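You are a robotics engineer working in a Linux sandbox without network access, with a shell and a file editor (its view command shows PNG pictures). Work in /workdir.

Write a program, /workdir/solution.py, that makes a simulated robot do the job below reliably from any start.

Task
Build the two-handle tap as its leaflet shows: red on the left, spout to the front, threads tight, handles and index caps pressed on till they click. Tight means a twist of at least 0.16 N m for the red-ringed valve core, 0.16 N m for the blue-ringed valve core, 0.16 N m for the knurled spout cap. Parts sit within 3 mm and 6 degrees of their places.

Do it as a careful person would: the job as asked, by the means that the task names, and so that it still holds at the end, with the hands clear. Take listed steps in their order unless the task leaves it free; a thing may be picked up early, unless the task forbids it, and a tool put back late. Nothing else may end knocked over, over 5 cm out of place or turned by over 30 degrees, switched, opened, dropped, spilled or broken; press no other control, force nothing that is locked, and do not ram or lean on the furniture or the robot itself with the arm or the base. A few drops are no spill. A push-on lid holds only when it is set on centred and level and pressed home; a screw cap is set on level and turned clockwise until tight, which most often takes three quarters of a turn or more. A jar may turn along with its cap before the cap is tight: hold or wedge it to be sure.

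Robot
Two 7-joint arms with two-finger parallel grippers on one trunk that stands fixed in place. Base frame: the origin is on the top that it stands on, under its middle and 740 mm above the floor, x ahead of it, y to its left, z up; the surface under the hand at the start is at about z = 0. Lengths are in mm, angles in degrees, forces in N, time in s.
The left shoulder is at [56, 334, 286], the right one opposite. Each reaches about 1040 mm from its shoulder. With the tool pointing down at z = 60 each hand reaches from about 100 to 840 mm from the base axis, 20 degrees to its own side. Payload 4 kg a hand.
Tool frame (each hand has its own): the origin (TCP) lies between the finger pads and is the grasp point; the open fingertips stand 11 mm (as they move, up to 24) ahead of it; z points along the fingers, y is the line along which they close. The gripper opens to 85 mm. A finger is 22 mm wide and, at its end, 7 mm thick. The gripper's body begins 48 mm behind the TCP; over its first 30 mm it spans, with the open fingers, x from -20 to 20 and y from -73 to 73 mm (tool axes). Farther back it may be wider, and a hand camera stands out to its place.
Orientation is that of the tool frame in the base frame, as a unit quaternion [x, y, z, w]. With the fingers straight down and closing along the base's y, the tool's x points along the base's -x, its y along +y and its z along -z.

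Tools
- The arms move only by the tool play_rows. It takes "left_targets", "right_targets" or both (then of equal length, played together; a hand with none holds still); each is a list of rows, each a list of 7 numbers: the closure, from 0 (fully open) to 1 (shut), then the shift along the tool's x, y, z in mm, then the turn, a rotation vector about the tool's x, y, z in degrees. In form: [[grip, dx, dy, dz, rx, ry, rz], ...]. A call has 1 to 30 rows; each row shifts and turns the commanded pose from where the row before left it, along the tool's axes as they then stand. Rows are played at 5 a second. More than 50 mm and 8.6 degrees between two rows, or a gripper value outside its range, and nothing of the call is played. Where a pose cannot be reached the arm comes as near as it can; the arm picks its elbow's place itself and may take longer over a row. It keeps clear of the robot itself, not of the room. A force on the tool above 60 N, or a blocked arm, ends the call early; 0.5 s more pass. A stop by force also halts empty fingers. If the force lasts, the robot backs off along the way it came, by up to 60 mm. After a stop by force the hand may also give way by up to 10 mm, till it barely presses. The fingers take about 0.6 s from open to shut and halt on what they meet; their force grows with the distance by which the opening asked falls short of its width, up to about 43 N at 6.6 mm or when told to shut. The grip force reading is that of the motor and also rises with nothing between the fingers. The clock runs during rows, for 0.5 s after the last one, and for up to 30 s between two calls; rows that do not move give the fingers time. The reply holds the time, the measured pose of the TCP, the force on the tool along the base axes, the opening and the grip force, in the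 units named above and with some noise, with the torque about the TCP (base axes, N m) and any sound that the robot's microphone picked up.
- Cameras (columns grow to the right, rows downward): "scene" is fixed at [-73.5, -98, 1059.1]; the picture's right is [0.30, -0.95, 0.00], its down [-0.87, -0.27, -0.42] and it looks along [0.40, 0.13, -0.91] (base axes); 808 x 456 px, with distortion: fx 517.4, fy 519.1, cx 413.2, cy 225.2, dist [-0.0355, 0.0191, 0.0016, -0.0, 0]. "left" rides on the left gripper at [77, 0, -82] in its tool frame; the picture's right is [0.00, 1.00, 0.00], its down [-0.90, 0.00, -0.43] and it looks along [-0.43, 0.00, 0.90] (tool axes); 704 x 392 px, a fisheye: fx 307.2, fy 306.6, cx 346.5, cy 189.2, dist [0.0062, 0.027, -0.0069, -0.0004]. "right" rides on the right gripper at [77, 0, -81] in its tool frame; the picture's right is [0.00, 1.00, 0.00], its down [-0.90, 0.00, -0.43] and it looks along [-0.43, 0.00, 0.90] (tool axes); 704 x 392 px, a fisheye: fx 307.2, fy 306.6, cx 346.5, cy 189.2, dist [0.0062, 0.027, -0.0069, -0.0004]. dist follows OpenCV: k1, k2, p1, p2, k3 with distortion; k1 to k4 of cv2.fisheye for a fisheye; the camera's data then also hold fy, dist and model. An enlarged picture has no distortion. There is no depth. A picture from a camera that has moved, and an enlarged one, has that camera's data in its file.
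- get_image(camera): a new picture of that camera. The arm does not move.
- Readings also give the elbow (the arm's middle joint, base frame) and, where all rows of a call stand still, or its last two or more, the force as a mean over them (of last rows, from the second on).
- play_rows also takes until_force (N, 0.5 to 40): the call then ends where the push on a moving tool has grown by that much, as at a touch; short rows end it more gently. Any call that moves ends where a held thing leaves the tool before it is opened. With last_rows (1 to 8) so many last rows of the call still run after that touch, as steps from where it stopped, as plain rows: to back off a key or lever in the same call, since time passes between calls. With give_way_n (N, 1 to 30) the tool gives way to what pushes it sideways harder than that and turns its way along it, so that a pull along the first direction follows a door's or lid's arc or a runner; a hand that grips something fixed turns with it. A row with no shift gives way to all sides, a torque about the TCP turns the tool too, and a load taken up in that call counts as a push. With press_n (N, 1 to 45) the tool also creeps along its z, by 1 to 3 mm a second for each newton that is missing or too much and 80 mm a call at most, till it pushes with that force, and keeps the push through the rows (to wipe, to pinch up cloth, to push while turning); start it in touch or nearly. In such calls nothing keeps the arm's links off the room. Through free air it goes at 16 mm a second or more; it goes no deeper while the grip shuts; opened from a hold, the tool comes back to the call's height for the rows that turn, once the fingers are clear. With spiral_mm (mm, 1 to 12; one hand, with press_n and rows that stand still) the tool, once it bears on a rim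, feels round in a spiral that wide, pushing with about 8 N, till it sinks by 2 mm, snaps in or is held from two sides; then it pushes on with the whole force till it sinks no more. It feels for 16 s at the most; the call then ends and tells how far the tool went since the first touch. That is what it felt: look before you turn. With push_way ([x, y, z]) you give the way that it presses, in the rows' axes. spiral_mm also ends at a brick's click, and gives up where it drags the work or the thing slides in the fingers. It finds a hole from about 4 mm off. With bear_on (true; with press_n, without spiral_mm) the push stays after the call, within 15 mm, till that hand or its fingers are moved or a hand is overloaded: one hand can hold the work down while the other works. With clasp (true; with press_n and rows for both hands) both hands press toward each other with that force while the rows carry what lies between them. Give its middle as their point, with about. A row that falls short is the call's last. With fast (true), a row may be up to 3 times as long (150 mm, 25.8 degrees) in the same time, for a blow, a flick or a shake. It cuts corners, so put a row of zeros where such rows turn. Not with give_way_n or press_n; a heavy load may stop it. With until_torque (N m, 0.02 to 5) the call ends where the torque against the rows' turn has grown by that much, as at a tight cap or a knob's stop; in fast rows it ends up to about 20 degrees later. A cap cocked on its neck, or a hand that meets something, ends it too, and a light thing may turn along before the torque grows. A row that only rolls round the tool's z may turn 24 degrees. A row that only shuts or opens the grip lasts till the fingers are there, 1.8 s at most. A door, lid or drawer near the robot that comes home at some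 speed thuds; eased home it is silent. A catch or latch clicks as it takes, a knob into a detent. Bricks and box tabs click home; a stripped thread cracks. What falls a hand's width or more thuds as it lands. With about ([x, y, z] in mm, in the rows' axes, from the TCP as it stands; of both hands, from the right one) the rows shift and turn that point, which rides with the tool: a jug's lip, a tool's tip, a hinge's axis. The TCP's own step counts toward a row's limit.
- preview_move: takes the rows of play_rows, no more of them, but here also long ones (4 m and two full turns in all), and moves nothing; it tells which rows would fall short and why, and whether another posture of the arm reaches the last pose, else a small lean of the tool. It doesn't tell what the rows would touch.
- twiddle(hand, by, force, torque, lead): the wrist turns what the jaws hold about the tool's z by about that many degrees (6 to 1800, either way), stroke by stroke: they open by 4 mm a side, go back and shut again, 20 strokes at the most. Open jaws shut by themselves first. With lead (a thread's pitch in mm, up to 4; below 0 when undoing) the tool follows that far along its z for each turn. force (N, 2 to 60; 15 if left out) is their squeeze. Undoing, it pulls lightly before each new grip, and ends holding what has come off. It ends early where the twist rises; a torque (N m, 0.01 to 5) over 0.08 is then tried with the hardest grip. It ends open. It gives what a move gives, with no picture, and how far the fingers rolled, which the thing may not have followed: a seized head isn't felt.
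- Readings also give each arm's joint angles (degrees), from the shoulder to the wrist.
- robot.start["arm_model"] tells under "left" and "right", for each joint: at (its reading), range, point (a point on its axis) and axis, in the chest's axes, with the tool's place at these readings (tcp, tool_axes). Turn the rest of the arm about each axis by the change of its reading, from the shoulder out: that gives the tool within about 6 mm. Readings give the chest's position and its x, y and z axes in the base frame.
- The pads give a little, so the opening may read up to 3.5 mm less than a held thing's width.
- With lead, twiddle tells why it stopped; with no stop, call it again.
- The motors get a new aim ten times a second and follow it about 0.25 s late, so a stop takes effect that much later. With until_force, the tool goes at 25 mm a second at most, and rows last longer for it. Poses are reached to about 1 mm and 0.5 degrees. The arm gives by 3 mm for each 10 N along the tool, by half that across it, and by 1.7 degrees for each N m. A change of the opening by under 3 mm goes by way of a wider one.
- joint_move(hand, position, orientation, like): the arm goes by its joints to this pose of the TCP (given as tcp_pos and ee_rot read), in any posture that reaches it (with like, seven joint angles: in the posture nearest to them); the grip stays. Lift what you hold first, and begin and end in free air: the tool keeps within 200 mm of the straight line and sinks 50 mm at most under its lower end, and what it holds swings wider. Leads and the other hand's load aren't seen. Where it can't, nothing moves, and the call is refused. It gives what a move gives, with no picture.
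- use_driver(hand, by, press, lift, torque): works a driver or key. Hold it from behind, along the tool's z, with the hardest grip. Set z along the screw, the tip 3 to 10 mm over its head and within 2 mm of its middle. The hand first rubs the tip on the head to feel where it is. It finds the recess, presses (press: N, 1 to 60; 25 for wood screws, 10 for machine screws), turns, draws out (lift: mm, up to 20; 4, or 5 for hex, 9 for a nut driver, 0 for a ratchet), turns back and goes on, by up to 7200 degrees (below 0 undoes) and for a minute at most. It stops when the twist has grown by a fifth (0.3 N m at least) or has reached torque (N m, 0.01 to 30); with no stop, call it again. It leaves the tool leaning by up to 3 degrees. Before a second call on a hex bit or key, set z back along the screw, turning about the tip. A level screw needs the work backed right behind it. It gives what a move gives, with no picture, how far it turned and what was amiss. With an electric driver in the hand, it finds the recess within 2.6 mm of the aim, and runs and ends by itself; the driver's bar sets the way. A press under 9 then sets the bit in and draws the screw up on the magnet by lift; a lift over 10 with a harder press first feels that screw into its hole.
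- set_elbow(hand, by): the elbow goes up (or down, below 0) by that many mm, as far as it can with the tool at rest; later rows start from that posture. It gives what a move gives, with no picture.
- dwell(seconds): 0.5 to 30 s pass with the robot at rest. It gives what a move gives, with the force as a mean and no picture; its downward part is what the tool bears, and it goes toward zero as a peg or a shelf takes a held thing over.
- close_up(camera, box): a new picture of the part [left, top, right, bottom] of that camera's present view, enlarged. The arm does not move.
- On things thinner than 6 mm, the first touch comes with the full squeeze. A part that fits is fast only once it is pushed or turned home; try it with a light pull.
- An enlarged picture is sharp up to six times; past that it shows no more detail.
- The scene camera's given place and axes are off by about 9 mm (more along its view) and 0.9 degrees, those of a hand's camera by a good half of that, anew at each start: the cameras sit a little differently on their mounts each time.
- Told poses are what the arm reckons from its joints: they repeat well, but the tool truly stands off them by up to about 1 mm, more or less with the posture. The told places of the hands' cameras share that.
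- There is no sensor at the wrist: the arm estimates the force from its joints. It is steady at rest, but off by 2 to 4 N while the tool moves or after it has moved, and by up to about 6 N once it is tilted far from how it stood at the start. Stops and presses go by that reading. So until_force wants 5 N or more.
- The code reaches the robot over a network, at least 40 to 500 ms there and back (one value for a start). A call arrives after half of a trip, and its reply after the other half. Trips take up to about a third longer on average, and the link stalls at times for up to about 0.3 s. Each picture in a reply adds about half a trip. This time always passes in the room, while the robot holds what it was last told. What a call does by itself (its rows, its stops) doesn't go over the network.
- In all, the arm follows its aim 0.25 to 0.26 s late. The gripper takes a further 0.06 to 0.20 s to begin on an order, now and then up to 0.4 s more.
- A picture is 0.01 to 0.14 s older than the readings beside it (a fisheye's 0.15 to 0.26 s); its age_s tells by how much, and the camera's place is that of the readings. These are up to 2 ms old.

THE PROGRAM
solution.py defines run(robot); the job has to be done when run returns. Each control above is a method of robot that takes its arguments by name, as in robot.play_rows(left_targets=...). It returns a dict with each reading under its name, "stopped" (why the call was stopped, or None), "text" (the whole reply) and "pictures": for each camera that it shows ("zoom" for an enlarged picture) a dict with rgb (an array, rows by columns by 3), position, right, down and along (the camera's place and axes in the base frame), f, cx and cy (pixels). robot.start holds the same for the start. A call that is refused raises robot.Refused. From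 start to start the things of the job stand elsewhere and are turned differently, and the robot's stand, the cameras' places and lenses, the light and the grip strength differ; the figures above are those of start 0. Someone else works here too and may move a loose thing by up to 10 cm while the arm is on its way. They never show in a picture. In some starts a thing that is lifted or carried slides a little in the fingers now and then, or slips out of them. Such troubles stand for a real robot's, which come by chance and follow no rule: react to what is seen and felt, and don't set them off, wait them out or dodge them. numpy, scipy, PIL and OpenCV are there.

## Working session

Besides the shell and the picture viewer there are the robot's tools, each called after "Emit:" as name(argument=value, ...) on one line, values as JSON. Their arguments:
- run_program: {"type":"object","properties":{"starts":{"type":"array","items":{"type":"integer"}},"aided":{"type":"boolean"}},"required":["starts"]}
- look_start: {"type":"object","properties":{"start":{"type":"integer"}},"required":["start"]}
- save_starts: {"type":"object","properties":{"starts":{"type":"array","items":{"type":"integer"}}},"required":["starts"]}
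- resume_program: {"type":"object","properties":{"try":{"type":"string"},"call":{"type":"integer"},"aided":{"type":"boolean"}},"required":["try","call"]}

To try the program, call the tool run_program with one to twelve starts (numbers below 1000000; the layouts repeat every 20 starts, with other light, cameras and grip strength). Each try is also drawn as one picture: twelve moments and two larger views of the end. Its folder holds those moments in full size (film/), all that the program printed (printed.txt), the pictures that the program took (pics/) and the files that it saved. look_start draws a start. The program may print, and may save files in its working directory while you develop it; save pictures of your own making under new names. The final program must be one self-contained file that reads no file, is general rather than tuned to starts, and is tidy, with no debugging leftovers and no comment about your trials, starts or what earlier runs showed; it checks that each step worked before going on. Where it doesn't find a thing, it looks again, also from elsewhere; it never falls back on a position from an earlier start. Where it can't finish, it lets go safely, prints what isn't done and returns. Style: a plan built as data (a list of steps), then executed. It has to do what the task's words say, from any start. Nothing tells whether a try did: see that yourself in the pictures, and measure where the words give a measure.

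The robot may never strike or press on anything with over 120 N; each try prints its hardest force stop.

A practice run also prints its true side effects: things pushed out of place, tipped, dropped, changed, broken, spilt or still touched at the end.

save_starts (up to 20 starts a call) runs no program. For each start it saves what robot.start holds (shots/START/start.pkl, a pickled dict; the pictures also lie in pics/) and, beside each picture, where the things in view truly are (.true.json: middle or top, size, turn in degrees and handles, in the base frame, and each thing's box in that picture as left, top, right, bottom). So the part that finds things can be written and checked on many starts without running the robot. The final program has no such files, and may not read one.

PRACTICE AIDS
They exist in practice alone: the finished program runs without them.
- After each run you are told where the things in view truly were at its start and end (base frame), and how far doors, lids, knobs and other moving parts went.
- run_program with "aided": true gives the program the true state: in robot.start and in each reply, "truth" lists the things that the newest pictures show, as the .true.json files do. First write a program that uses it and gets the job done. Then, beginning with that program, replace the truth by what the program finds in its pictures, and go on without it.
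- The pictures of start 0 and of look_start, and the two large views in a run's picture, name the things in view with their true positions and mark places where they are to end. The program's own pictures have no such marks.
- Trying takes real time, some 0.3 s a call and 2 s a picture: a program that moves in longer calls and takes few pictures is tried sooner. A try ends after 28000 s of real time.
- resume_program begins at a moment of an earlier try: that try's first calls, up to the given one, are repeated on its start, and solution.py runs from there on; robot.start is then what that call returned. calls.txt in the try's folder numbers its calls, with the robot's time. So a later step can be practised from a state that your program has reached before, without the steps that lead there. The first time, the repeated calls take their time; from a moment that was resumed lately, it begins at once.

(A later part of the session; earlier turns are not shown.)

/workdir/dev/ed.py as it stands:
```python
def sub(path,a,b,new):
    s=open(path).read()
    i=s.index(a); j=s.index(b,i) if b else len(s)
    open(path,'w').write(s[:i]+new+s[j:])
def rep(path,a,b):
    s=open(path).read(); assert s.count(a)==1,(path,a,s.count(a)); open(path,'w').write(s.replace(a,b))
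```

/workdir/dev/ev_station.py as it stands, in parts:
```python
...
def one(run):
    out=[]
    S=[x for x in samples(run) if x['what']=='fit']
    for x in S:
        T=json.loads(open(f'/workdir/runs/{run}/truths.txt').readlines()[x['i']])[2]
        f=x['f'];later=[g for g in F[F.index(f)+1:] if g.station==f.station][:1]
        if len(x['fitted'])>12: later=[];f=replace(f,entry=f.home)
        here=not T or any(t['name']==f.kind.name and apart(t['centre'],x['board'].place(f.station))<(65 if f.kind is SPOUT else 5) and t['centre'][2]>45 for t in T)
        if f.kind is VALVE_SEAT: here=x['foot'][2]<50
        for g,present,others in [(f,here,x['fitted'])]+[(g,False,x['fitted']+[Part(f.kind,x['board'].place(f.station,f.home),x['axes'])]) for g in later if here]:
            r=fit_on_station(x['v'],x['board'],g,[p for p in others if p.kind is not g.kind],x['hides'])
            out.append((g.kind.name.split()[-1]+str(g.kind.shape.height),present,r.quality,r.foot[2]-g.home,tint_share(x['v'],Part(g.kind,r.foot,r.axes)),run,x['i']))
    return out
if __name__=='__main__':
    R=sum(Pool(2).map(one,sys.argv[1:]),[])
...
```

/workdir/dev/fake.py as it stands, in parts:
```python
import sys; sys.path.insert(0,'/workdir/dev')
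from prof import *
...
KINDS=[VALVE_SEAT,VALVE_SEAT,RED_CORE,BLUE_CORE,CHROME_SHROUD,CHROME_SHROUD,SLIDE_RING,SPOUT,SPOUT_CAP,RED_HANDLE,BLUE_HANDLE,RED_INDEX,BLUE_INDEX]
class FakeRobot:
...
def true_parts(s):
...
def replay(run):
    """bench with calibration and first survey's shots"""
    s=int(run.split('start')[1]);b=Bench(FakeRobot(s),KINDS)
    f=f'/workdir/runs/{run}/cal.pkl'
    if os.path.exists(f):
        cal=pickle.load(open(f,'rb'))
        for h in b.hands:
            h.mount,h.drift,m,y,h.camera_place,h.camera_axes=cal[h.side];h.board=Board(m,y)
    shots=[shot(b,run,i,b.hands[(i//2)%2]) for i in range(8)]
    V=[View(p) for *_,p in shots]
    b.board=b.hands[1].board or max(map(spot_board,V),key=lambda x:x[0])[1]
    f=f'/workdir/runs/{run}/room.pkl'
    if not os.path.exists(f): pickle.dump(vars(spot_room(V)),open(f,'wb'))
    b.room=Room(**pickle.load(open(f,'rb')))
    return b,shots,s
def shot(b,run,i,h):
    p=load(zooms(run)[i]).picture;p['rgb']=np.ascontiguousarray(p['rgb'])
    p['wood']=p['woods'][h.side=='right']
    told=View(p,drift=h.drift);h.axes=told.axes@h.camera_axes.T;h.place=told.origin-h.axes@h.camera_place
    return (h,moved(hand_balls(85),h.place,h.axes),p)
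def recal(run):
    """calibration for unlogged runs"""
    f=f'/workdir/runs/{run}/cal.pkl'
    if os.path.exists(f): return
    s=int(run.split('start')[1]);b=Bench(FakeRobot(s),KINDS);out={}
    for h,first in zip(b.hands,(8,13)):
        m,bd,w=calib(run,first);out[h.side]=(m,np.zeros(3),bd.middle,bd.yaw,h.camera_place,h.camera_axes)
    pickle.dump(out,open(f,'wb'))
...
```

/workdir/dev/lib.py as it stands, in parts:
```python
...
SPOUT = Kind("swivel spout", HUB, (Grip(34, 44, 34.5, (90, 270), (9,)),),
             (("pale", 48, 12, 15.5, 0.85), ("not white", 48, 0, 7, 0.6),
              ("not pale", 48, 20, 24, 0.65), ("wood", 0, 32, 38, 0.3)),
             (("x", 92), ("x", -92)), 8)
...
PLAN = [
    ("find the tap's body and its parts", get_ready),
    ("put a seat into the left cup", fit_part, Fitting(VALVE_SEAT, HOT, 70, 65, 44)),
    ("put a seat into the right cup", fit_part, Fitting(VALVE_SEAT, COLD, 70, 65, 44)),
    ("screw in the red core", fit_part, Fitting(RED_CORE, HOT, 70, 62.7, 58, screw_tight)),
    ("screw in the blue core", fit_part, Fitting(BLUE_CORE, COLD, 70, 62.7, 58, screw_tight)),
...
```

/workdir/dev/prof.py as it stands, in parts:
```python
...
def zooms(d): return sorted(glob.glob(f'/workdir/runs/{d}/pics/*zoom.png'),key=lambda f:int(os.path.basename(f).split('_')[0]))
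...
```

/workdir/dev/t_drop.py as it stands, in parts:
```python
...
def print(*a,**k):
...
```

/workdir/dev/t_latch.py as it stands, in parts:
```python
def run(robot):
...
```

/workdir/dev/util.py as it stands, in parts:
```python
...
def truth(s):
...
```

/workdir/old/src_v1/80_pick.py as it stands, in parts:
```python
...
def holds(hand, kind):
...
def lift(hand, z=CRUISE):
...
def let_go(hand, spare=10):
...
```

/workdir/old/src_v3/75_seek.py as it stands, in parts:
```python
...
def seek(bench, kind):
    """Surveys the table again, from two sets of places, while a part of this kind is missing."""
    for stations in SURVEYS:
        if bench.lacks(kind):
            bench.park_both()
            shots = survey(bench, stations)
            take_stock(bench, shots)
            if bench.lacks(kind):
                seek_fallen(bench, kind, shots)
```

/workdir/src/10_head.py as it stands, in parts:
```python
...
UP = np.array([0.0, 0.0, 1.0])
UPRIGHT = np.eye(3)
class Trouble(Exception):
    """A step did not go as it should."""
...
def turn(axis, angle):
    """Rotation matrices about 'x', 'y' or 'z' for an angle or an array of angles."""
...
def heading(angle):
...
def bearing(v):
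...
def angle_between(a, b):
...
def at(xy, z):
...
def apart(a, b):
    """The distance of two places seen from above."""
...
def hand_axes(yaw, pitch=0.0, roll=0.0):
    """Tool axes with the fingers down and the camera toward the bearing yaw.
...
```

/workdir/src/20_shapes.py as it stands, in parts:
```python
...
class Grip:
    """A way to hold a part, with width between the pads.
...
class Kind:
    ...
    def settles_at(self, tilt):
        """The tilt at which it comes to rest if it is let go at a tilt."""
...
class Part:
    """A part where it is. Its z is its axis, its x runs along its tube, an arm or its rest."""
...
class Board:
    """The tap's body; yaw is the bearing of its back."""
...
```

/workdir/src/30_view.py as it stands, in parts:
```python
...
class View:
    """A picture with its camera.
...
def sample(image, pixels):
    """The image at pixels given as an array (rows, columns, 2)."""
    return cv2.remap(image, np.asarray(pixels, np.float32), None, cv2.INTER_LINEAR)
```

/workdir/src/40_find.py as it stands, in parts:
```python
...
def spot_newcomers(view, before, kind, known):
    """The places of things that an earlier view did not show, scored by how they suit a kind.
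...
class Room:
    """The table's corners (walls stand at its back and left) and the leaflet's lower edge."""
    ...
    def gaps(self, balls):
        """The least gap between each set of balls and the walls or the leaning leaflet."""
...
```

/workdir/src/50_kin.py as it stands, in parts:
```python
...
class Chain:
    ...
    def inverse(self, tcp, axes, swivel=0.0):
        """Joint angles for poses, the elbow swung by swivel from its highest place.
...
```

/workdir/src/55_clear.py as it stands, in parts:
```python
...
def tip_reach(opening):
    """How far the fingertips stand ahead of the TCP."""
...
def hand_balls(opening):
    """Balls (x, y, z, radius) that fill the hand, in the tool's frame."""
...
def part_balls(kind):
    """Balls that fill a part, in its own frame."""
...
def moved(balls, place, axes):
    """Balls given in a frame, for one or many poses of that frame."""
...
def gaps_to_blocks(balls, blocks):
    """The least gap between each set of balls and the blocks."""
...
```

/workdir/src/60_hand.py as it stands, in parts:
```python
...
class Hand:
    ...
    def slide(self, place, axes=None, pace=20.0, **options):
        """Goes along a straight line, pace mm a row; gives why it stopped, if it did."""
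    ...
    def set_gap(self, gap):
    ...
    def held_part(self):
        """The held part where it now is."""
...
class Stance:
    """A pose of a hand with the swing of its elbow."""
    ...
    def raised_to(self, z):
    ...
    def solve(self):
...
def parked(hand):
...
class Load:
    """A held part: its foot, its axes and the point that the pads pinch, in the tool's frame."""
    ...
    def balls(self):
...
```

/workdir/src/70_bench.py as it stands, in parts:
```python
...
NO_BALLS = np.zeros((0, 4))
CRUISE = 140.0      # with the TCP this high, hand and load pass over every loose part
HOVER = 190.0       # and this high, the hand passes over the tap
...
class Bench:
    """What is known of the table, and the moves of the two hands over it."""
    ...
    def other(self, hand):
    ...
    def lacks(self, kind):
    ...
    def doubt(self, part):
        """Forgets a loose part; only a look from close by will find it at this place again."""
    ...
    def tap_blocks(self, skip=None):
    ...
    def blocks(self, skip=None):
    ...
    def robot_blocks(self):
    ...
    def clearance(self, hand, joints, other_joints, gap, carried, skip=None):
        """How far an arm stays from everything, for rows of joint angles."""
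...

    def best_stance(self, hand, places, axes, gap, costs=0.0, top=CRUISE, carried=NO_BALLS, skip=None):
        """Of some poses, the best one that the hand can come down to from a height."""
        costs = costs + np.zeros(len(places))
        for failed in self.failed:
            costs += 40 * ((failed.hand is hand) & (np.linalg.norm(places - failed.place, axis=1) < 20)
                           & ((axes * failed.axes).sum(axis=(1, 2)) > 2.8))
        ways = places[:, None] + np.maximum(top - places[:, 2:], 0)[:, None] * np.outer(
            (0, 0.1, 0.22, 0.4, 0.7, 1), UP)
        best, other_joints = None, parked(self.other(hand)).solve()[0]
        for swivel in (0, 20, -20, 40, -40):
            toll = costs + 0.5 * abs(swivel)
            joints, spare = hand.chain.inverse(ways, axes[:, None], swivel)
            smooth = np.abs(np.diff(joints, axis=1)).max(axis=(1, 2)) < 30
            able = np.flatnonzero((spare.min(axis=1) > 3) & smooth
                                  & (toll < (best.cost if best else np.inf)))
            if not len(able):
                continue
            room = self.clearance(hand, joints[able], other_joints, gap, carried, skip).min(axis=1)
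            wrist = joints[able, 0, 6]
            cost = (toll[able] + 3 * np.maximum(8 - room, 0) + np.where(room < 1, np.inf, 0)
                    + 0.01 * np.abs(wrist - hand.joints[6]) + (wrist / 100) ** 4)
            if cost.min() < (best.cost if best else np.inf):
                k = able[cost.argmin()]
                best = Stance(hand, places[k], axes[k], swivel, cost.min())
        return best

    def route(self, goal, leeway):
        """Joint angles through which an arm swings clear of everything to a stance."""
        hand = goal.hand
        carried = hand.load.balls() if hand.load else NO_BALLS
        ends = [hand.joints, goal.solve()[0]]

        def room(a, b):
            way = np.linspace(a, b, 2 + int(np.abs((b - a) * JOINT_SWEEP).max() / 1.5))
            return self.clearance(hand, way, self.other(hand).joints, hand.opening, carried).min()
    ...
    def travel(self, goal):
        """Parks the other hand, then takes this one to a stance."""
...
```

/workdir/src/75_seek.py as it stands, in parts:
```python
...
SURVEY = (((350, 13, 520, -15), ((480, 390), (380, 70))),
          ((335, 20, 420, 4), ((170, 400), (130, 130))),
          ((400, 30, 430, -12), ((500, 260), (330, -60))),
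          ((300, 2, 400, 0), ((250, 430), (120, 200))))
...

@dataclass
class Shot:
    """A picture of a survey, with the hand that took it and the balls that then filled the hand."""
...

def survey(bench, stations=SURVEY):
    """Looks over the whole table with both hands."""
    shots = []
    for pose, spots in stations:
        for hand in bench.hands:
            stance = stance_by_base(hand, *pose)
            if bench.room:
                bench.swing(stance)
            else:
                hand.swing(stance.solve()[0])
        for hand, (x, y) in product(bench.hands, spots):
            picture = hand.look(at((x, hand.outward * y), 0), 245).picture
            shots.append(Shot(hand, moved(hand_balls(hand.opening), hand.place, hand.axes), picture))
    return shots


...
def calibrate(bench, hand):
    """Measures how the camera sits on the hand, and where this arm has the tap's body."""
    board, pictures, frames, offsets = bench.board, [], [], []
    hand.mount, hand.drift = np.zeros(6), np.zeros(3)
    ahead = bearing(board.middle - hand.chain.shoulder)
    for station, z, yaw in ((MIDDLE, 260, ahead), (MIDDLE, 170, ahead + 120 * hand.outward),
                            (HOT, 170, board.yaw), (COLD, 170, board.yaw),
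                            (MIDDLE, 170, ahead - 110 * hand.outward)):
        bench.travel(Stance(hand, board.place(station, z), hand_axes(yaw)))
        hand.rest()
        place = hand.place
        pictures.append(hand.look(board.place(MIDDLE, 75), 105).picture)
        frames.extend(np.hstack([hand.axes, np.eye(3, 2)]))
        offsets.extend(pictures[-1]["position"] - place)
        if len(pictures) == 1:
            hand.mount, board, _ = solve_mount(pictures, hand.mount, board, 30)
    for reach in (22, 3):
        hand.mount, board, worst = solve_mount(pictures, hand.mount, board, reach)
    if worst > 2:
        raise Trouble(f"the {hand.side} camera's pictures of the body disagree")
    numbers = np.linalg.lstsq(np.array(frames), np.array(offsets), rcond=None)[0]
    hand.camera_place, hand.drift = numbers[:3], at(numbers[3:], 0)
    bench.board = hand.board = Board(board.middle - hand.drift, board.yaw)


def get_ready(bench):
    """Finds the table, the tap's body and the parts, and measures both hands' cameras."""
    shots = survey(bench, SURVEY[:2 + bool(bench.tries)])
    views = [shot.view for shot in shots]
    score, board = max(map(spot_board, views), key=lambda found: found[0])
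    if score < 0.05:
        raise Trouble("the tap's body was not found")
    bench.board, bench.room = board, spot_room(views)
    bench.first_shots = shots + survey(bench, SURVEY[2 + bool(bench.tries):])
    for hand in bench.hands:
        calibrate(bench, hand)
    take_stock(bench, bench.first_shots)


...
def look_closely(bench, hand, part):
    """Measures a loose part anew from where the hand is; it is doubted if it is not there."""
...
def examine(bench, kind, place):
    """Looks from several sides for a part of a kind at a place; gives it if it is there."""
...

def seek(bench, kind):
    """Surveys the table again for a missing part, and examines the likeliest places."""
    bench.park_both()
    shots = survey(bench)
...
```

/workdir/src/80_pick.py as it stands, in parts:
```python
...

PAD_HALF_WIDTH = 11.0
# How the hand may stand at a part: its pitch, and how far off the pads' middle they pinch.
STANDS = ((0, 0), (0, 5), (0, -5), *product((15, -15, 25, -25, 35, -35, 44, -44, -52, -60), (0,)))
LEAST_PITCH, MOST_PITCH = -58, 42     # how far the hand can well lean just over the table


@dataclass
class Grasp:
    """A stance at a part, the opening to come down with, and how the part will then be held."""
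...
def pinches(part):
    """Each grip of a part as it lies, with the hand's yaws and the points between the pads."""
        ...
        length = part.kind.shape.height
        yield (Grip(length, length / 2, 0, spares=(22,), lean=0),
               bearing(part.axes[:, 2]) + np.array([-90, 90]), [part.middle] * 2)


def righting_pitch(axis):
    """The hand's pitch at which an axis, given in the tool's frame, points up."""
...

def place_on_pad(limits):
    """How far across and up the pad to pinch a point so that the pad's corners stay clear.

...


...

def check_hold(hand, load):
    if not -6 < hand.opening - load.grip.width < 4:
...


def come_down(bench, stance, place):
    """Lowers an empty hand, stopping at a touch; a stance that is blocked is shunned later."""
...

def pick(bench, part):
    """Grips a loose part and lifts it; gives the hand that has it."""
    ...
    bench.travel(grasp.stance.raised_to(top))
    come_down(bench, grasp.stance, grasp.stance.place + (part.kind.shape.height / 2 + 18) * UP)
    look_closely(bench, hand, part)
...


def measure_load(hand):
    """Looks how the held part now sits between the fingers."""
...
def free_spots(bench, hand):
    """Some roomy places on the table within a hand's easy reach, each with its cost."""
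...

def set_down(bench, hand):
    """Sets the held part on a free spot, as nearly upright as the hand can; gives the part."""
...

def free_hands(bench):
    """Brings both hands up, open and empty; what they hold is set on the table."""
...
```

```bash
cd /workdir && python -c "
import pickle,glob
print(sorted(int(pickle.load(open(f,'rb'))['high'][1]) for f in glob.glob('runs/*/room.pkl')))" && cat > /tmp/e4.py <<'E'
import sys; sys.path.insert(0,'dev')
from ed import *
S='src/75_seek.py'
rep(S,'def survey(bench, stations=SURVEY):','def survey(bench):')
rep(S,'for pose, spots in stations:','for pose, spots in SURVEY:')
rep(S,'''    shots = survey(bench, SURVEY[:2 + bool(bench.tries)])
    views = [shot.view for shot in shots]
''','''    bench.first_shots = survey(bench)
    views = [shot.view for shot in bench.first_shots]
''')
rep(S,'''    bench.first_shots = shots + survey(bench, SURVEY[2 + bool(bench.tries):])
''','')
P='src/80_pick.py'
sub(P,'PAD_HALF_WIDTH = ','@dataclass\nclass Grasp','''PAD_HALF_WIDTH = 11.0
PITCHES = (0, 15, -15, 25, -25, 35, -35, 44, -44, -52, -60)     # of the hand at a part
ASIDES = (0, 4, -4, 7, -7)            # how far off the best place on the pads they may pinch
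LEAST_PITCH, MOST_PITCH = -60, 42     # how far the hand can well lean just over the table


''')
rep(P,'''        yield (Grip(length, length / 2, 0, spares=(22,), lean=0),
''','''        yield (Grip(length, length / 2, 0, spares=(22, 10), lean=0 if part.kind is SPOUT else 45),
''')
sub(P,'def place_on_pad','def check_hold','''def place_on_pad(limits, aside):
    """How far across and up the pad to pinch a point so that the pad's corners stay clear.

    Each limit is a pitch of the hand with how far the corners may then reach below the point.
    """
    across, depth = np.arange(-7.0, 8.0), 14.0
    for pitch, room in limits:
        cos, sin, _ = heading(pitch)
        depth = np.minimum(depth, (room - PAD_HALF_WIDTH * abs(sin) + across * sin) / cos)
    best = (np.minimum(depth, PAD_HALF_WIDTH - abs(across)).clip(max=5) - abs(across) / 100).argmax()
    best = np.clip(best + aside, 0, len(across) - 1)
    return across[best], depth[best]


def grasp_pose(part, ground, grip, point, yaw, pitch, aside):
    """The TCP's place and axes for a pinch, what speaks against it, and the load that it gives."""
    kind, axes = part.kind, hand_axes(yaw, pitch)
    by_ends = grip not in kind.grips
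    needed = 0 if by_ends else righting_pitch(part.axes[:, 2] @ axes)
    later = np.clip(needed, LEAST_PITCH, MOST_PITCH)
    tilt = 200 if by_ends else abs(needed - later)
    tips = grip.tips if abs(needed) < 5 or kind.shape.limbs else -6 if tilt > kind.steady else -2
    righted = hand_axes(yaw, later) @ axes.T
    height = kind.shape.depth(righted @ part.axes) + righted[2] @ (point - part.foot)
    across, depth = place_on_pad([(pitch, point[2] - ground - 1), (later, height - tips)], aside)
    pinched = np.array([across, 0, tip_reach(grip.width) - depth])
    place = point - axes @ pinched
    load = Load(kind, grip, (part.foot - place) @ axes, axes.T @ part.axes, pinched)
    cost = 2 * tilt + 60 * (not load.ready) + 4 * max(3 - depth, 0) + 1000 * (depth < 1.4)
    return place, axes, cost, load


def choose_grasp(bench, part, hands, top=CRUISE):
    """The best grasp of a part: one to fit it with, or else one to stand it up with elsewhere."""
    best, ground = None, part.foot[2] - part.kind.shape.depth(part.axes)
    ground = min(ground, bench.board.ground(part.middle)) if part.upright else ground
    for aside, pitch, (grip, yaws, points) in product(ASIDES, PITCHES, pinches(part)):
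        if abs(pitch) > grip.lean or not len(yaws):
            continue
        places, axes, costs, loads = map(np.array, zip(*(
            grasp_pose(part, ground, grip, *pinch, pitch, aside) for pinch in zip(points, yaws))))
        for spare, hand in product(grip.spares, hands):
            tolls = (costs + 3 * abs(aside) + 0.5 * abs(pitch) + abs(grip.out) - spare
                     + max(apart(part.foot, hand.chain.shoulder) - 450, 0) / 30
                     + 2 * (hand.place[2] > bench.other(hand).place[2]))
            stance = bench.best_stance(hand, places, axes, grip.width + spare, tolls, top, skip=part,
                                       limit=best.stance.cost - 1 if best else 900)
            if stance:
                chosen = np.abs(axes - stance.axes).sum(axis=(1, 2)).argmin()
                best = Grasp(stance, grip.width + spare, loads[chosen])
        if best and best.stance.cost < -7:
            break
    if not best:
        bench.doubt(part)
        raise Trouble(f"there is no room to grip the {part.kind.name}")
    return best


''')
sub(P,'def pick(','    come_down(bench, grasp.stance, grasp.stance.place + (part','''def hover(bench, part, hands):
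    """Takes the best of some hands over a loose part, ready to come down on it."""
    top = HOVER if bench.board.ground(part.middle) else CRUISE
    grasp = choose_grasp(bench, part, hands, top)
    if abs(grasp.stance.hand.gap - grasp.gap) > 1:
        grasp.stance.hand.set_gap(grasp.gap)
    bench.travel(grasp.stance.raised_to(top))
    return grasp


def pick(bench, part):
    """Grips a loose part and lifts it; gives the hand that has it."""
    hand = hover(bench, part, bench.hands).stance.hand
    look_closely(bench, hand, part)
    grasp, foot = hover(bench, part, [hand]), part.foot
''')
sub(P,'def set_down','def free_hands','''def stance_to_let_go(bench, hand):
    """Where and how to put a hand's load on the table, as nearly upright as the hand can.

    What has to be laid down is laid so that the hand can lean over its top to stand it up.
    """
    load, kind, best = hand.load, hand.load.kind, None
    yaws = np.arange(0, 360, 20)
    spots, costs = (np.repeat(column, len(yaws), axis=0) for column in zip(*free_spots(bench, hand)))
    for pitch in (np.clip(righting_pitch(load.axes[:, 2]), -66, 48), *range(-66, 49, 6)):
        axes = hand_axes(np.resize(yaws, len(spots)), pitch)
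        lies = axes @ load.axes
        tilt = angle_between(lies[0, :, 2], UP)
        rest = kind.settles_at(tilt)
        places = spots + kind.shape.depth(lies[0]) * UP - axes @ load.foot
        corner = np.abs(heading(pitch)) @ (tip_reach(hand.opening), PAD_HALF_WIDTH, 0)
        fall = max(corner + 1 - places[0, 2], 0)
        tolls = (costs + 100 * bool(rest) + 3 * rest + 4 * abs(tilt - rest) + 0.2 * abs(pitch)
                 + 2 * fall ** 2)
        if rest:
            joints, spare = hand.chain.inverse(spots + 30 * UP, hand_axes(bearing(lies[:, :, 2]), 40))
            room = bench.clearance(hand, joints, parked(bench.other(hand)).solve()[0], 60, NO_BALLS)
            tolls += 100 * ((spare < 8) | (room < 5))
        best = bench.best_stance(hand, places + fall * UP, axes, hand.opening + 10, tolls,
                                 carried=load.balls(), limit=best.cost if best else np.inf) or best
    if not best:
        raise Trouble(f"there is no room to set down the {kind.name}")
    return best


def set_down(bench, hand):
    """Puts the held part on a free spot of the table; gives the part."""
    measure_load(hand)
    stance = stance_to_let_go(bench, hand)
    bench.travel(stance.raised_to(CRUISE))
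    for force in (7, 11):
        if hand.place[2] > stance.place[2] + 4:
            hand.slide(stance.place - 0.5 * UP, pace=4, until_force=force)
            check_hold(hand, hand.load)
    part = hand.held_part()
    hand.let_go()
    hand.lift(pace=10)
    hand.set_gap(85)
    if part.tilt < part.kind.steady + 3:
        bench.loose.append(Part(part.kind, at(part.foot, 0), turn("z", part.yaw)))
    elif not examine(bench, part.kind, part.foot + part.axes @ part.kind.shape.centre):
        raise Trouble(f"the {part.kind.name} is not where it was laid")
    return bench.loose[-1]


def fetch(bench, part):
    """Picks up a part as it is held for fitting, standing it up elsewhere first if need be."""
    for _ in range(5):
        hand = pick(bench, part)
        if hand.load.ready:
            return hand
        part = set_down(bench, hand)
    raise Trouble(f"the {part.kind.name} does not stand so that it can be gripped")


''')
B='src/70_bench.py'
sub(B,'    def best_stance','    def route','''    def best_stance(self, hand, places, axes, gap, costs=0.0, top=CRUISE, carried=NO_BALLS,
                    skip=None, limit=np.inf):
        """Of some poses, the cheapest under a limit that the hand can come down to from top."""
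        costs = costs + np.zeros(len(places))
        for failed in self.failed:
            costs += 40 * ((failed.hand is hand) & ((axes * failed.axes).sum(axis=(1, 2)) > 2.8)
                           & (np.linalg.norm(places - failed.place, axis=1) < 20))
        ways = places[:, None] + np.maximum(top - places[:, 2:], 0)[:, None] * np.outer(
            (0, 0.1, 0.22, 0.4, 0.7, 1), UP)
        best, other_joints = None, parked(self.other(hand)).solve()[0]
        for swivel in (0, 20, -20, 40, -40):
            toll = costs + 0.5 * abs(swivel)
            if toll.min() >= limit:
                break
            joints, spare = hand.chain.inverse(ways, axes[:, None], swivel)
            smooth = np.abs(np.diff(joints, axis=1)).max(axis=(1, 2)) < 30
            able = np.flatnonzero((spare.min(axis=1) > 3) & smooth & (toll < limit))
            if not len(able):
                continue
            room = self.clearance(hand, joints[able], other_joints, gap, carried, skip).min(axis=1)
            wrist = joints[able, 0, 6]
            cost = (toll[able] + 3 * np.maximum(8 - room, 0) + np.where(room < 1, np.inf, 0)
                    + 0.01 * np.abs(wrist - hand.joints[6]) + (wrist / 100) ** 4)
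            if cost.min() < limit:
                k, limit = able[cost.argmin()], cost.min()
                best = Stance(hand, places[k], axes[k], swivel, limit)
        return best

''')
rep('src/85_fit.py','''        seek(bench, kind)
''','''        if bench.lacks(kind):
            seek(bench, kind)
''')
rep('dev/fake.py',"return (h,moved(hand_balls(85),h.place,h.axes),p)","return Shot(h,moved(hand_balls(85),h.place,h.axes),p)")
rep('dev/fake.py',"V=[View(p) for *_,p in shots]","V=[s.view for s in shots]")
rep('dev/fake.py',"for i in range(8)]","for i in range(8 if int(run[:3])<28 else 16)]")
rep('dev/fake.py',"zip(b.hands,(8,13))","zip(b.hands,(8,13) if int(run[:3])<28 else (16,21))")
E
python /tmp/e4.py && dev/build.sh lib && cat > dev/ev_new.py <<'E'
import sys,time; sys.path.insert(0,'/workdir/dev')
from fake import *
from multiprocessing import Pool
def surveys(run):
    Z=zooms(run);P=[np.array(json.load(open(f[:-4]+'.json'))['position']) for f in Z]
    return [i for i in range(8,len(Z)-7) if np.linalg.norm(P[i]-P[0])<5 and np.linalg.norm(P[i+1]-P[1])<5 and np.linalg.norm(P[i+7]-P[7])<5]
def one(run):
    b,first,s=replay(run);T={json.loads(l)[0]:json.loads(l)[2] for l in open(f'runs/{run}/truths.txt')};out=[];done=[]
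    T0=truth(s);n=len(first)
    for i in surveys(run):
        now={(t['name'],tuple(t['centre'])):t for k in range(n) for t in T[i+k]}.values()
        K={k.name:k for k in KINDS};now=[t for t in now if t['name'] in K]
        fallen=[t for t in now if t['centre'][2]<45 and not any(u['name']==t['name'] and apart(u['centre'],t['centre'])<8 for u in T0+done)]
        done+=fallen
        shots=[shot(b,run,i+k,first[k].hand) for k in range(n)] if fallen else []
        for t in fallen:
            known=np.vstack([moved(part_balls(K[u['name']]),np.array(u['centre'])-(UP*40+60*heading(u['yaw']-90) if 'swivel' in u['name'] else UP*K[u['name']].shape.height/2),turn('z',u['yaw']-90)) for u in now if u is not t])+(0,0,0,6)
            L=sorted((l for a,f in zip(shots,first) for l in spot_newcomers(a.view,f.view,K[t['name']],known) if b.room.holds(l[0])),key=lambda l:-l[1])
            good=[(round(l[1],2),round(apart(l[0],t['centre']))) for l in L if apart(l[0],t['centre'])<30][:3];bad=[(round(l[1],2),l[0][:2].round()) for l in L if apart(l[0],t['centre'])>=30][:1]
            out.append(f"{run[9:]}:{i} {t['name'].split()[-1]} t{t['tilt']} {good} bad {bad}".replace('np.float64','').replace('np.float32','').replace('array','').replace('(','').replace(')',''))
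    return out
if __name__=='__main__':
    for o in Pool(2).map(one,[os.path.basename(r) for r in sys.argv[1:]]): print('\n'.join(o))
E
time python dev/ev_new.py runs/021_*
```

```text
[438, 442, 442, 442, 442, 444, 444, 448, 448, 448, 450, 450, 452, 456, 492, 494, 494, 496, 498, 498, 498, 500, 510, 532, 532, 532, 536, 536, 540, 540, 544, 546, 548, 550, 554, 584, 584, 590, 590, 598]
40:23 seat t0 [0.65, 6, 0.57, 1, 0.55, 2] bad [1.24, [148., -21.]]
40:68 seat t0 [0.91, 1, 0.83, 4] bad [0.47, [148., -21.]]
46:23 seat t90 [0.78, 5, 0.62, 6] bad [0.28, [  9., 112.]]
46:53 core t118 [0.91, 6, 0.86, 6, 0.74, 5] bad [0.06, [117., -16.]]
46:90 shroud t0 [0.63, 6, 0.61, 7, 0.48, 12] bad [0.2, [ -3., 115.]]
46:107 ring t180 [0.58, 11, 0.55, 5] bad [1.08, [ 353., -108.]]
46:124 spout t0 [0.65, 19, 0.51, 4, 0.0, 8] bad [0.24, [ 428., -186.]]
46:154 cap t180 [0.89, 12, 0.73, 10, 0.51, 9] bad [0.3, [ 735., -365.]]
46:172 cap t180 [0.72, 6, 0.57, 4, 0.55, 4] bad [0.27, [397.,  50.]]
46:187 cap t180 [0.6, 2, 0.6, 3, 0.22, 10] bad [0.27, [366., -35.]]
46:240 cap t180 [0.82, 5, 0.57, 2] bad [0.29, [398.,  49.]]
46:256 cap t180 [0.77, 2, 0.62, 2] bad [0.27, [366., -35.]]
48:27 seat t0 [0.58, 2, 0.57, 4, 0.54, 2] bad [0.33, [96., 77.]]
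48:52 shroud t180 [0.99, 28, 0.67, 22, 0.06, 26] bad [0.14, [ 734., -487.]]
48:84 spout t0 [0.7, 19, 0.01, 29] bad [0.49, [ 439., -238.]]
48:102 cap t180 [1.01, 2, 0.85, 3, 0.72, 5] bad [0.54, [365., -86.]]
50:23 seat t90 [0.57, 9, 0.42, 12] bad [0.89, [370., -55.]]
61:23 seat t180 [0.64, 13, 0.61, 11, 0.61, 11] bad [0.64, [ 148., -101.]]
61:55 shroud t93 [0.98, 5, 0.84, 8, 0.75, 8] bad [0.08, [374.,  35.]]
61:71 shroud t93 [0.84, 7, 0.8, 5, 0.77, 8] bad [0.1, [298., 519.]]
63:23 seat t180 [0.7, 16, 0.63, 2, 0.54, 3] bad [0.52, [155., -33.]]
63:44 core t0 [0.58, 3, 0.53, 4, 0.53, 4] bad [0.12, [115., -24.]]
63:65 shroud t93 [1.01, 10, 0.84, 8, 0.81, 10] bad [0.13, [-28., -79.]]
67:23 seat t0 [0.7, 9, 0.65, 8, 0.48, 10] bad [0.97, [159.,   5.]]
67:44 core t118 [0.84, 5, 0.75, 4, 0.73, 8] bad [0.27, [125., -26.]]
67:70 core t0 [0.57, 11, 0.49, 8, 0.48, 8] bad [0.12, [146., -13.]]
67:91 shroud t93 [1.0, 4, 0.94, 4, 0.81, 10] bad [0.37, [145., -12.]]
67:113 shroud t93 [0.92, 2, 0.91, 3, 0.89, 3] bad [0.64, [137.,  -1.]]
67:136 ring t180 [0.61, 6, 0.59, 9] bad [0.88, [ 365., -158.]]
67:158 cap t0 [0.95, 7, 0.63, 6, 0.01, 18] bad [1.08, [151., -43.]]
67:175 handle t180 [0.57, 5, 0.57, 8, 0.49, 9] bad [0.6, [221., 439.]]
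67:191 handle t0 [0.75, 6, 0.63, 7, 0.56, 6] bad [1.14, [137.,  -1.]]
67:216 cap t58 [0.59, 7, 0.54, 6, 0.02, 13] bad [0.25, [397.,  -0.]]
76:43 seat t0 [0.98, 9, 0.89, 8, 0.53, 10] bad [0.28, [110.,   2.]]
76:71 shroud t0 [0.61, 4, 0.57, 9, 0.49, 9] bad [0.23, [135.,  15.]]
76:84 shroud t0 [0.42, 10, 0.4, 12, 0.34, 17] bad [0.24, [134.,  16.]]
76:104 shroud t93 [0.98, 1, 0.96, 1, 0.87, 3] bad [0.33, [123.,  27.]]
76:131 spout t94 [0.86, 4] bad [0.31, [ 466., -271.]]
77:27 seat t0 [0.58, 7, 0.57, 5, 0.53, 5] bad [1.12, [-13.,  44.]]
77:56 shroud t0 [] bad [0.48, [372., 435.]]
78:26 seat t0 [1.18, 5, 1.1, 7, 1.05, 4] bad [0.71, [107., -46.]]
78:43 seat t180 [0.91, 9, 0.72, 3, 0.62, 4] bad [0.52, [108., -44.]]
78:64 core t90 [0.84, 5, 0.61, 12, 0.37, 9] bad [0.15, [265., -37.]]
78:85 core t66 [0.76, 8, 0.73, 7, 0.7, 8] bad [0.15, [265., -37.]]
78:115 ring t0 [0.6, 10, 0.57, 6, 0.37, 13] bad [1.2, [ 256., -157.]]
78:132 spout t0 [0.56, 17, 0.06, 7, 0.06, 8] bad [0.39, [158.,  -3.]]
78:154 handle t0 [0.75, 9, 0.68, 9, 0.6, 9] bad [1.14, [149., -18.]]
78:184 cap t58 [0.89, 9, 0.76, 8, 0.59, 10] bad [0.3, [ 298., -154.]]
78:232 cap t90 [0.54, 14] bad [0.29, [264., -88.]]
real	1m7.239s
user	1m52.921s
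sys	0m12.906s
```

```bash
cd /workdir && cat > dev/ev_right.py <<'E'
import sys,time; sys.path.insert(0,'/workdir/dev')
from fake import *
from multiprocessing import Pool
RUNS=sorted(os.path.basename(os.path.dirname(f)) for f in glob.glob('/workdir/runs/02[01]_*/room.pkl'))
def one(seed):
    rng=np.random.default_rng(seed);run=RUNS[seed%len(RUNS)];s=int(run.split('start')[1]);b=Bench(FakeRobot(s),KINDS)
    cal=pickle.load(open(f'runs/{run}/cal.pkl','rb'));b.board=Board(*cal['right'][2:4]);b.room=Room(**pickle.load(open(f'runs/{run}/room.pkl','rb')))
    for h in b.hands: h.joints=parked(h).solve()[0]; h.place=parked(h).place
    b.loose=[Part(*p) for p in true_parts(s)];n=rng.integers(13);kind=KINDS[n]
    F=[st[2] for st in PLAN if st[1] is fit_part]
    for f in F[:n+1]:
        P=[p for p in b.loose if p.kind is f.kind]
        if P: b.loose.remove(P[0])
    b.fitted=[Part(f.kind,b.board.place(f.station,f.home),turn('z',f.yaws[0])) for f in F[:n]]
    falls=[UPRIGHT,*kind.falls];axes=turn('z',rng.uniform(0,360))@falls[rng.integers(len(falls))]
    def gap(xy):
        B=moved(part_balls(kind),at(xy,kind.shape.depth(axes)),axes)
        return dict(wall=b.room.gaps(B)+2,robot=gaps_to_blocks(B,b.robot_blocks()),board=gaps_to_blocks(B,b.tap_blocks()),part=gaps_to_blocks(B,b.blocks())+0.01,edge=(xy[:2]-b.room.low).min()-25)
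    while True:
        xy=b.board.middle+at(rng.normal(0,170,2),0)
        if min(gap(xy).values())>2: break
    why='free'
    if seed%2:
        d=heading(rng.uniform(0,360))
        for k in range(1000):
            g=gap(xy+0.5*d)
            if min(g.values())<0.3: why=min(g,key=g.get);break
            xy=xy+0.5*d
    part=Part(kind,at(xy,kind.shape.depth(axes)),axes);b.loose.append(part);t=time.time()
    txt=f"{seed} {kind.name.split()[-2][:3]}{kind.name.split()[-1]} t{part.tilt:.0f} {xy[:2].round().astype(int).tolist()} {why}:";ok=False
    try:
        for stage in range(5):
            g=choose_grasp(b,part,b.hands);h=g.stance.hand;txt+=f" G{-np.degrees(np.arcsin(g.stance.axes[2,0])):.0f}{'e'*(g.load.grip not in kind.grips)}/{g.load.pinched[0]:.0f},{tip_reach(g.load.grip.width)-g.load.pinched[2]:.0f}"
            if g.load.ready: ok=True;break
            b.loose.remove(part);h.load=g.load;h.opening=g.load.grip.width;h.place=at(g.stance.place,140);h.joints=g.stance.solve()[0]
            st=stance_to_let_go(b,h);h.place,h.axes=st.place,st.axes;p=h.held_part();h.load=None
            rest=kind.settles_at(p.tilt);fall=p.foot[2]-kind.shape.depth(p.axes)
            txt+=f" S{-np.degrees(np.arcsin(st.axes[2,0])):.0f}>{p.tilt:.0f}"+(f"f{fall:.0f}" if fall>1 else '')
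            ax=turn('z',p.yaw) if not rest else p.axes if kind is SPOUT else turn('z',bearing(p.axes[:,2]))@turn('y',rest)
            part=Part(kind,at(p.foot,kind.shape.depth(ax)),ax);b.loose.append(part)
    except Trouble as e: txt+=' NOROOM'
    return ok,why,stage,txt+f' {time.time()-t:.0f}s'
if __name__=='__main__':
    R=Pool(2).map(one,eval(sys.argv[1]),1);pickle.dump(R,open('/tmp/right.pkl','wb'))
    from collections import Counter
    print(sorted(Counter((w,o) for o,w,_,_ in R).items()))
    for o,w,n,t in R:
        if not o or n>=int(sys.argv[2]): print(t)
E
time python dev/ev_right.py "range(120)" 2
```

```text
[(('board', False), 1), (('board', True), 14), (('edge', True), 12), (('free', False), 2), (('free', True), 59), (('part', True), 16), (('robot', False), 4), (('robot', True), 3), (('wall', False), 3), (('wall', True), 6)]
5 spocap t180 [288, -225] board: G44/1,5 S-48>88 G35/-3,6 S-54>1f3 G-0/0,6 3s
7 indcap t90 [301, -81] board: G15e/0,6 S-0>90 G35/2,4 S-55>0f2 G-0/0,4 19s
9 chrshroud t180 [59, 41] robot: G44/0,14 S-42>94 G35/0,14 S-58>0 G-0/0,10 4s
13 indcap t180 [166, 486] wall: NOROOM 9s
15 indcap t90 [89, -270] robot: NOROOM 13s
27 valseat t90 [289, 210] part: G-0e/-4,10 S-0>90 G35/-1,3 S-54>1f3 G-0/0,3 16s
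28 spocap t180 [405, 58] free: G44/1,5 S-48>88 G35/-3,6 S-55>0f3 G-0/0,6 1s
33 indcap t59 [324, -112] board: NOROOM 26s
39 indcap t90 [558, 183] wall: NOROOM 16s
40 swispout t93 [226, 31] free: G-0/-1,6 S-0>93 G35/-3,5 S-58>0 G-0/0,10 2s
41 spocap t180 [-30, 177] edge: G44/1,5 S-48>88 G35/-3,6 S-55>0f3 G-0/0,6 2s
43 sliring t0 [108, -283] robot: NOROOM 1s
46 sliring t0 [97, -229] free: NOROOM 1s
47 valseat t90 [10, -286] robot: NOROOM 13s
51 chrshroud t180 [382, 205] board: G44/0,14 S-42>94 G15/0,14 S-66>12 G-0/0,10 3s
55 indcap t180 [-128, 162] edge: G44/5,4 S-36>100f3 G35/2,4 S-55>0f2 G-0/0,4 3s
56 chrshroud t180 [418, 253] free: G44/0,14 S-42>94 G35/0,14 S-58>0 G-0/0,10 2s
57 valseat t90 [586, 204] part: G15e/7,9 S-0>90 G35/-1,3 S-55>0f3 G-0/0,3 14s
59 crohandle t180 [276, -197] board: G15/0,6 S12>177 G44/4,6 S-66>70 G-0/0,10 3s
60 valcore t68 [493, -212] free: G-0/0,14 S-0>68 G15/0,13 S-53>2 G-0/0,5 5s
62 chrshroud t93 [275, -172] free: G-0e/0,14 S-0>93 G35/0,14 S-58>0 G-0/0,10 8s
64 sliring t0 [111, 8] free: NOROOM 1s
66 indcap t180 [171, -180] free: G44/5,4 S-36>100f3 G25/1,5 S-65>0f2 G-0/0,4 3s
72 indcap t180 [455, -387] free: G44/5,4 S-36>100f3 G35/2,4 S-55>0f2 G-0/0,4 3s
74 valcore t118 [480, -39] free: G15/0,13 S-36>67f1 G15/0,13 S-53>2 G-0/0,5 3s
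76 swispout t93 [538, -366] free: G-0/-1,6 S-0>93 G35/-3,5 S-58>0 G-0/0,10 3s
79 valseat t90 [39, 36] robot: NOROOM 20s
84 spocap t180 [149, -129] free: G44/1,5 S-48>88 G35/-3,6 S-55>0f3 G-0/0,6 3s
87 spocap t90 [297, 184] part: G-0e/-7,14 S-0>90 G35/-3,6 S-55>0f3 G-0/0,6 11s
89 indcap t90 [414, 115] board: G-0e/-7,9 S-0>90 G35/2,4 S-55>0f2 G-0/0,4 21s
93 indcap t180 [494, -232] wall: G-60/-6,6 S24>96f3 G35/2,4 S-55>0f2 G-0/0,4 10s
98 chrshroud t180 [451, 17] free: G35/0,14 S-48>97 G35/0,14 S-58>0 G-0/0,10 2s
99 indcap t90 [-104, 442] wall: NOROOM 8s
101 chrshroud t180 [447, 113] part: G44/0,14 S-42>94 G35/0,14 S-58>0 G-0/0,10 1s
104 crohandle t180 [249, -1] free: G35/3,5 S36>179 G44/4,6 S-66>70 G-0/0,10 4s
105 valcore t90 [238, 110] board: G-0e/0,14 S-0>90 G35/0,10 S-55>0 G-0/0,5 10s
106 swispout t93 [518, -359] free: G-0/-1,6 S-0>93 G35/-3,5 S-58>0 G-0/0,10 3s
109 swispout t93 [303, -367] part: G-15/-6,6 S-12>96 G35/-3,6 S-61>0 G-0/0,10 1s
110 swispout t93 [151, -38] free: G15/0,6 S12>90 G35/-3,5 S-55>0 G-0/0,10 2s
115 spocap t180 [332, 58] board: G44/1,5 S-48>88 G35/-3,6 S-54>1f3 G-0/0,6 3s
117 valseat t90 [117, 312] robot: G44e/-1,2 S-0>90 G35/-1,3 S-55>0f3 G-0/0,3 11s
118 chrshroud t180 [375, -340] free: G44/0,14 S-42>94 G35/0,14 S-58>0 G-0/0,10 2s
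119 chrshroud t180 [230, -419] edge: G44/0,14 S-42>94 G35/0,14 S-58>0 G-0/0,10 2s
real	4m29.048s
user	8m47.657s
sys	0m0.405s
```

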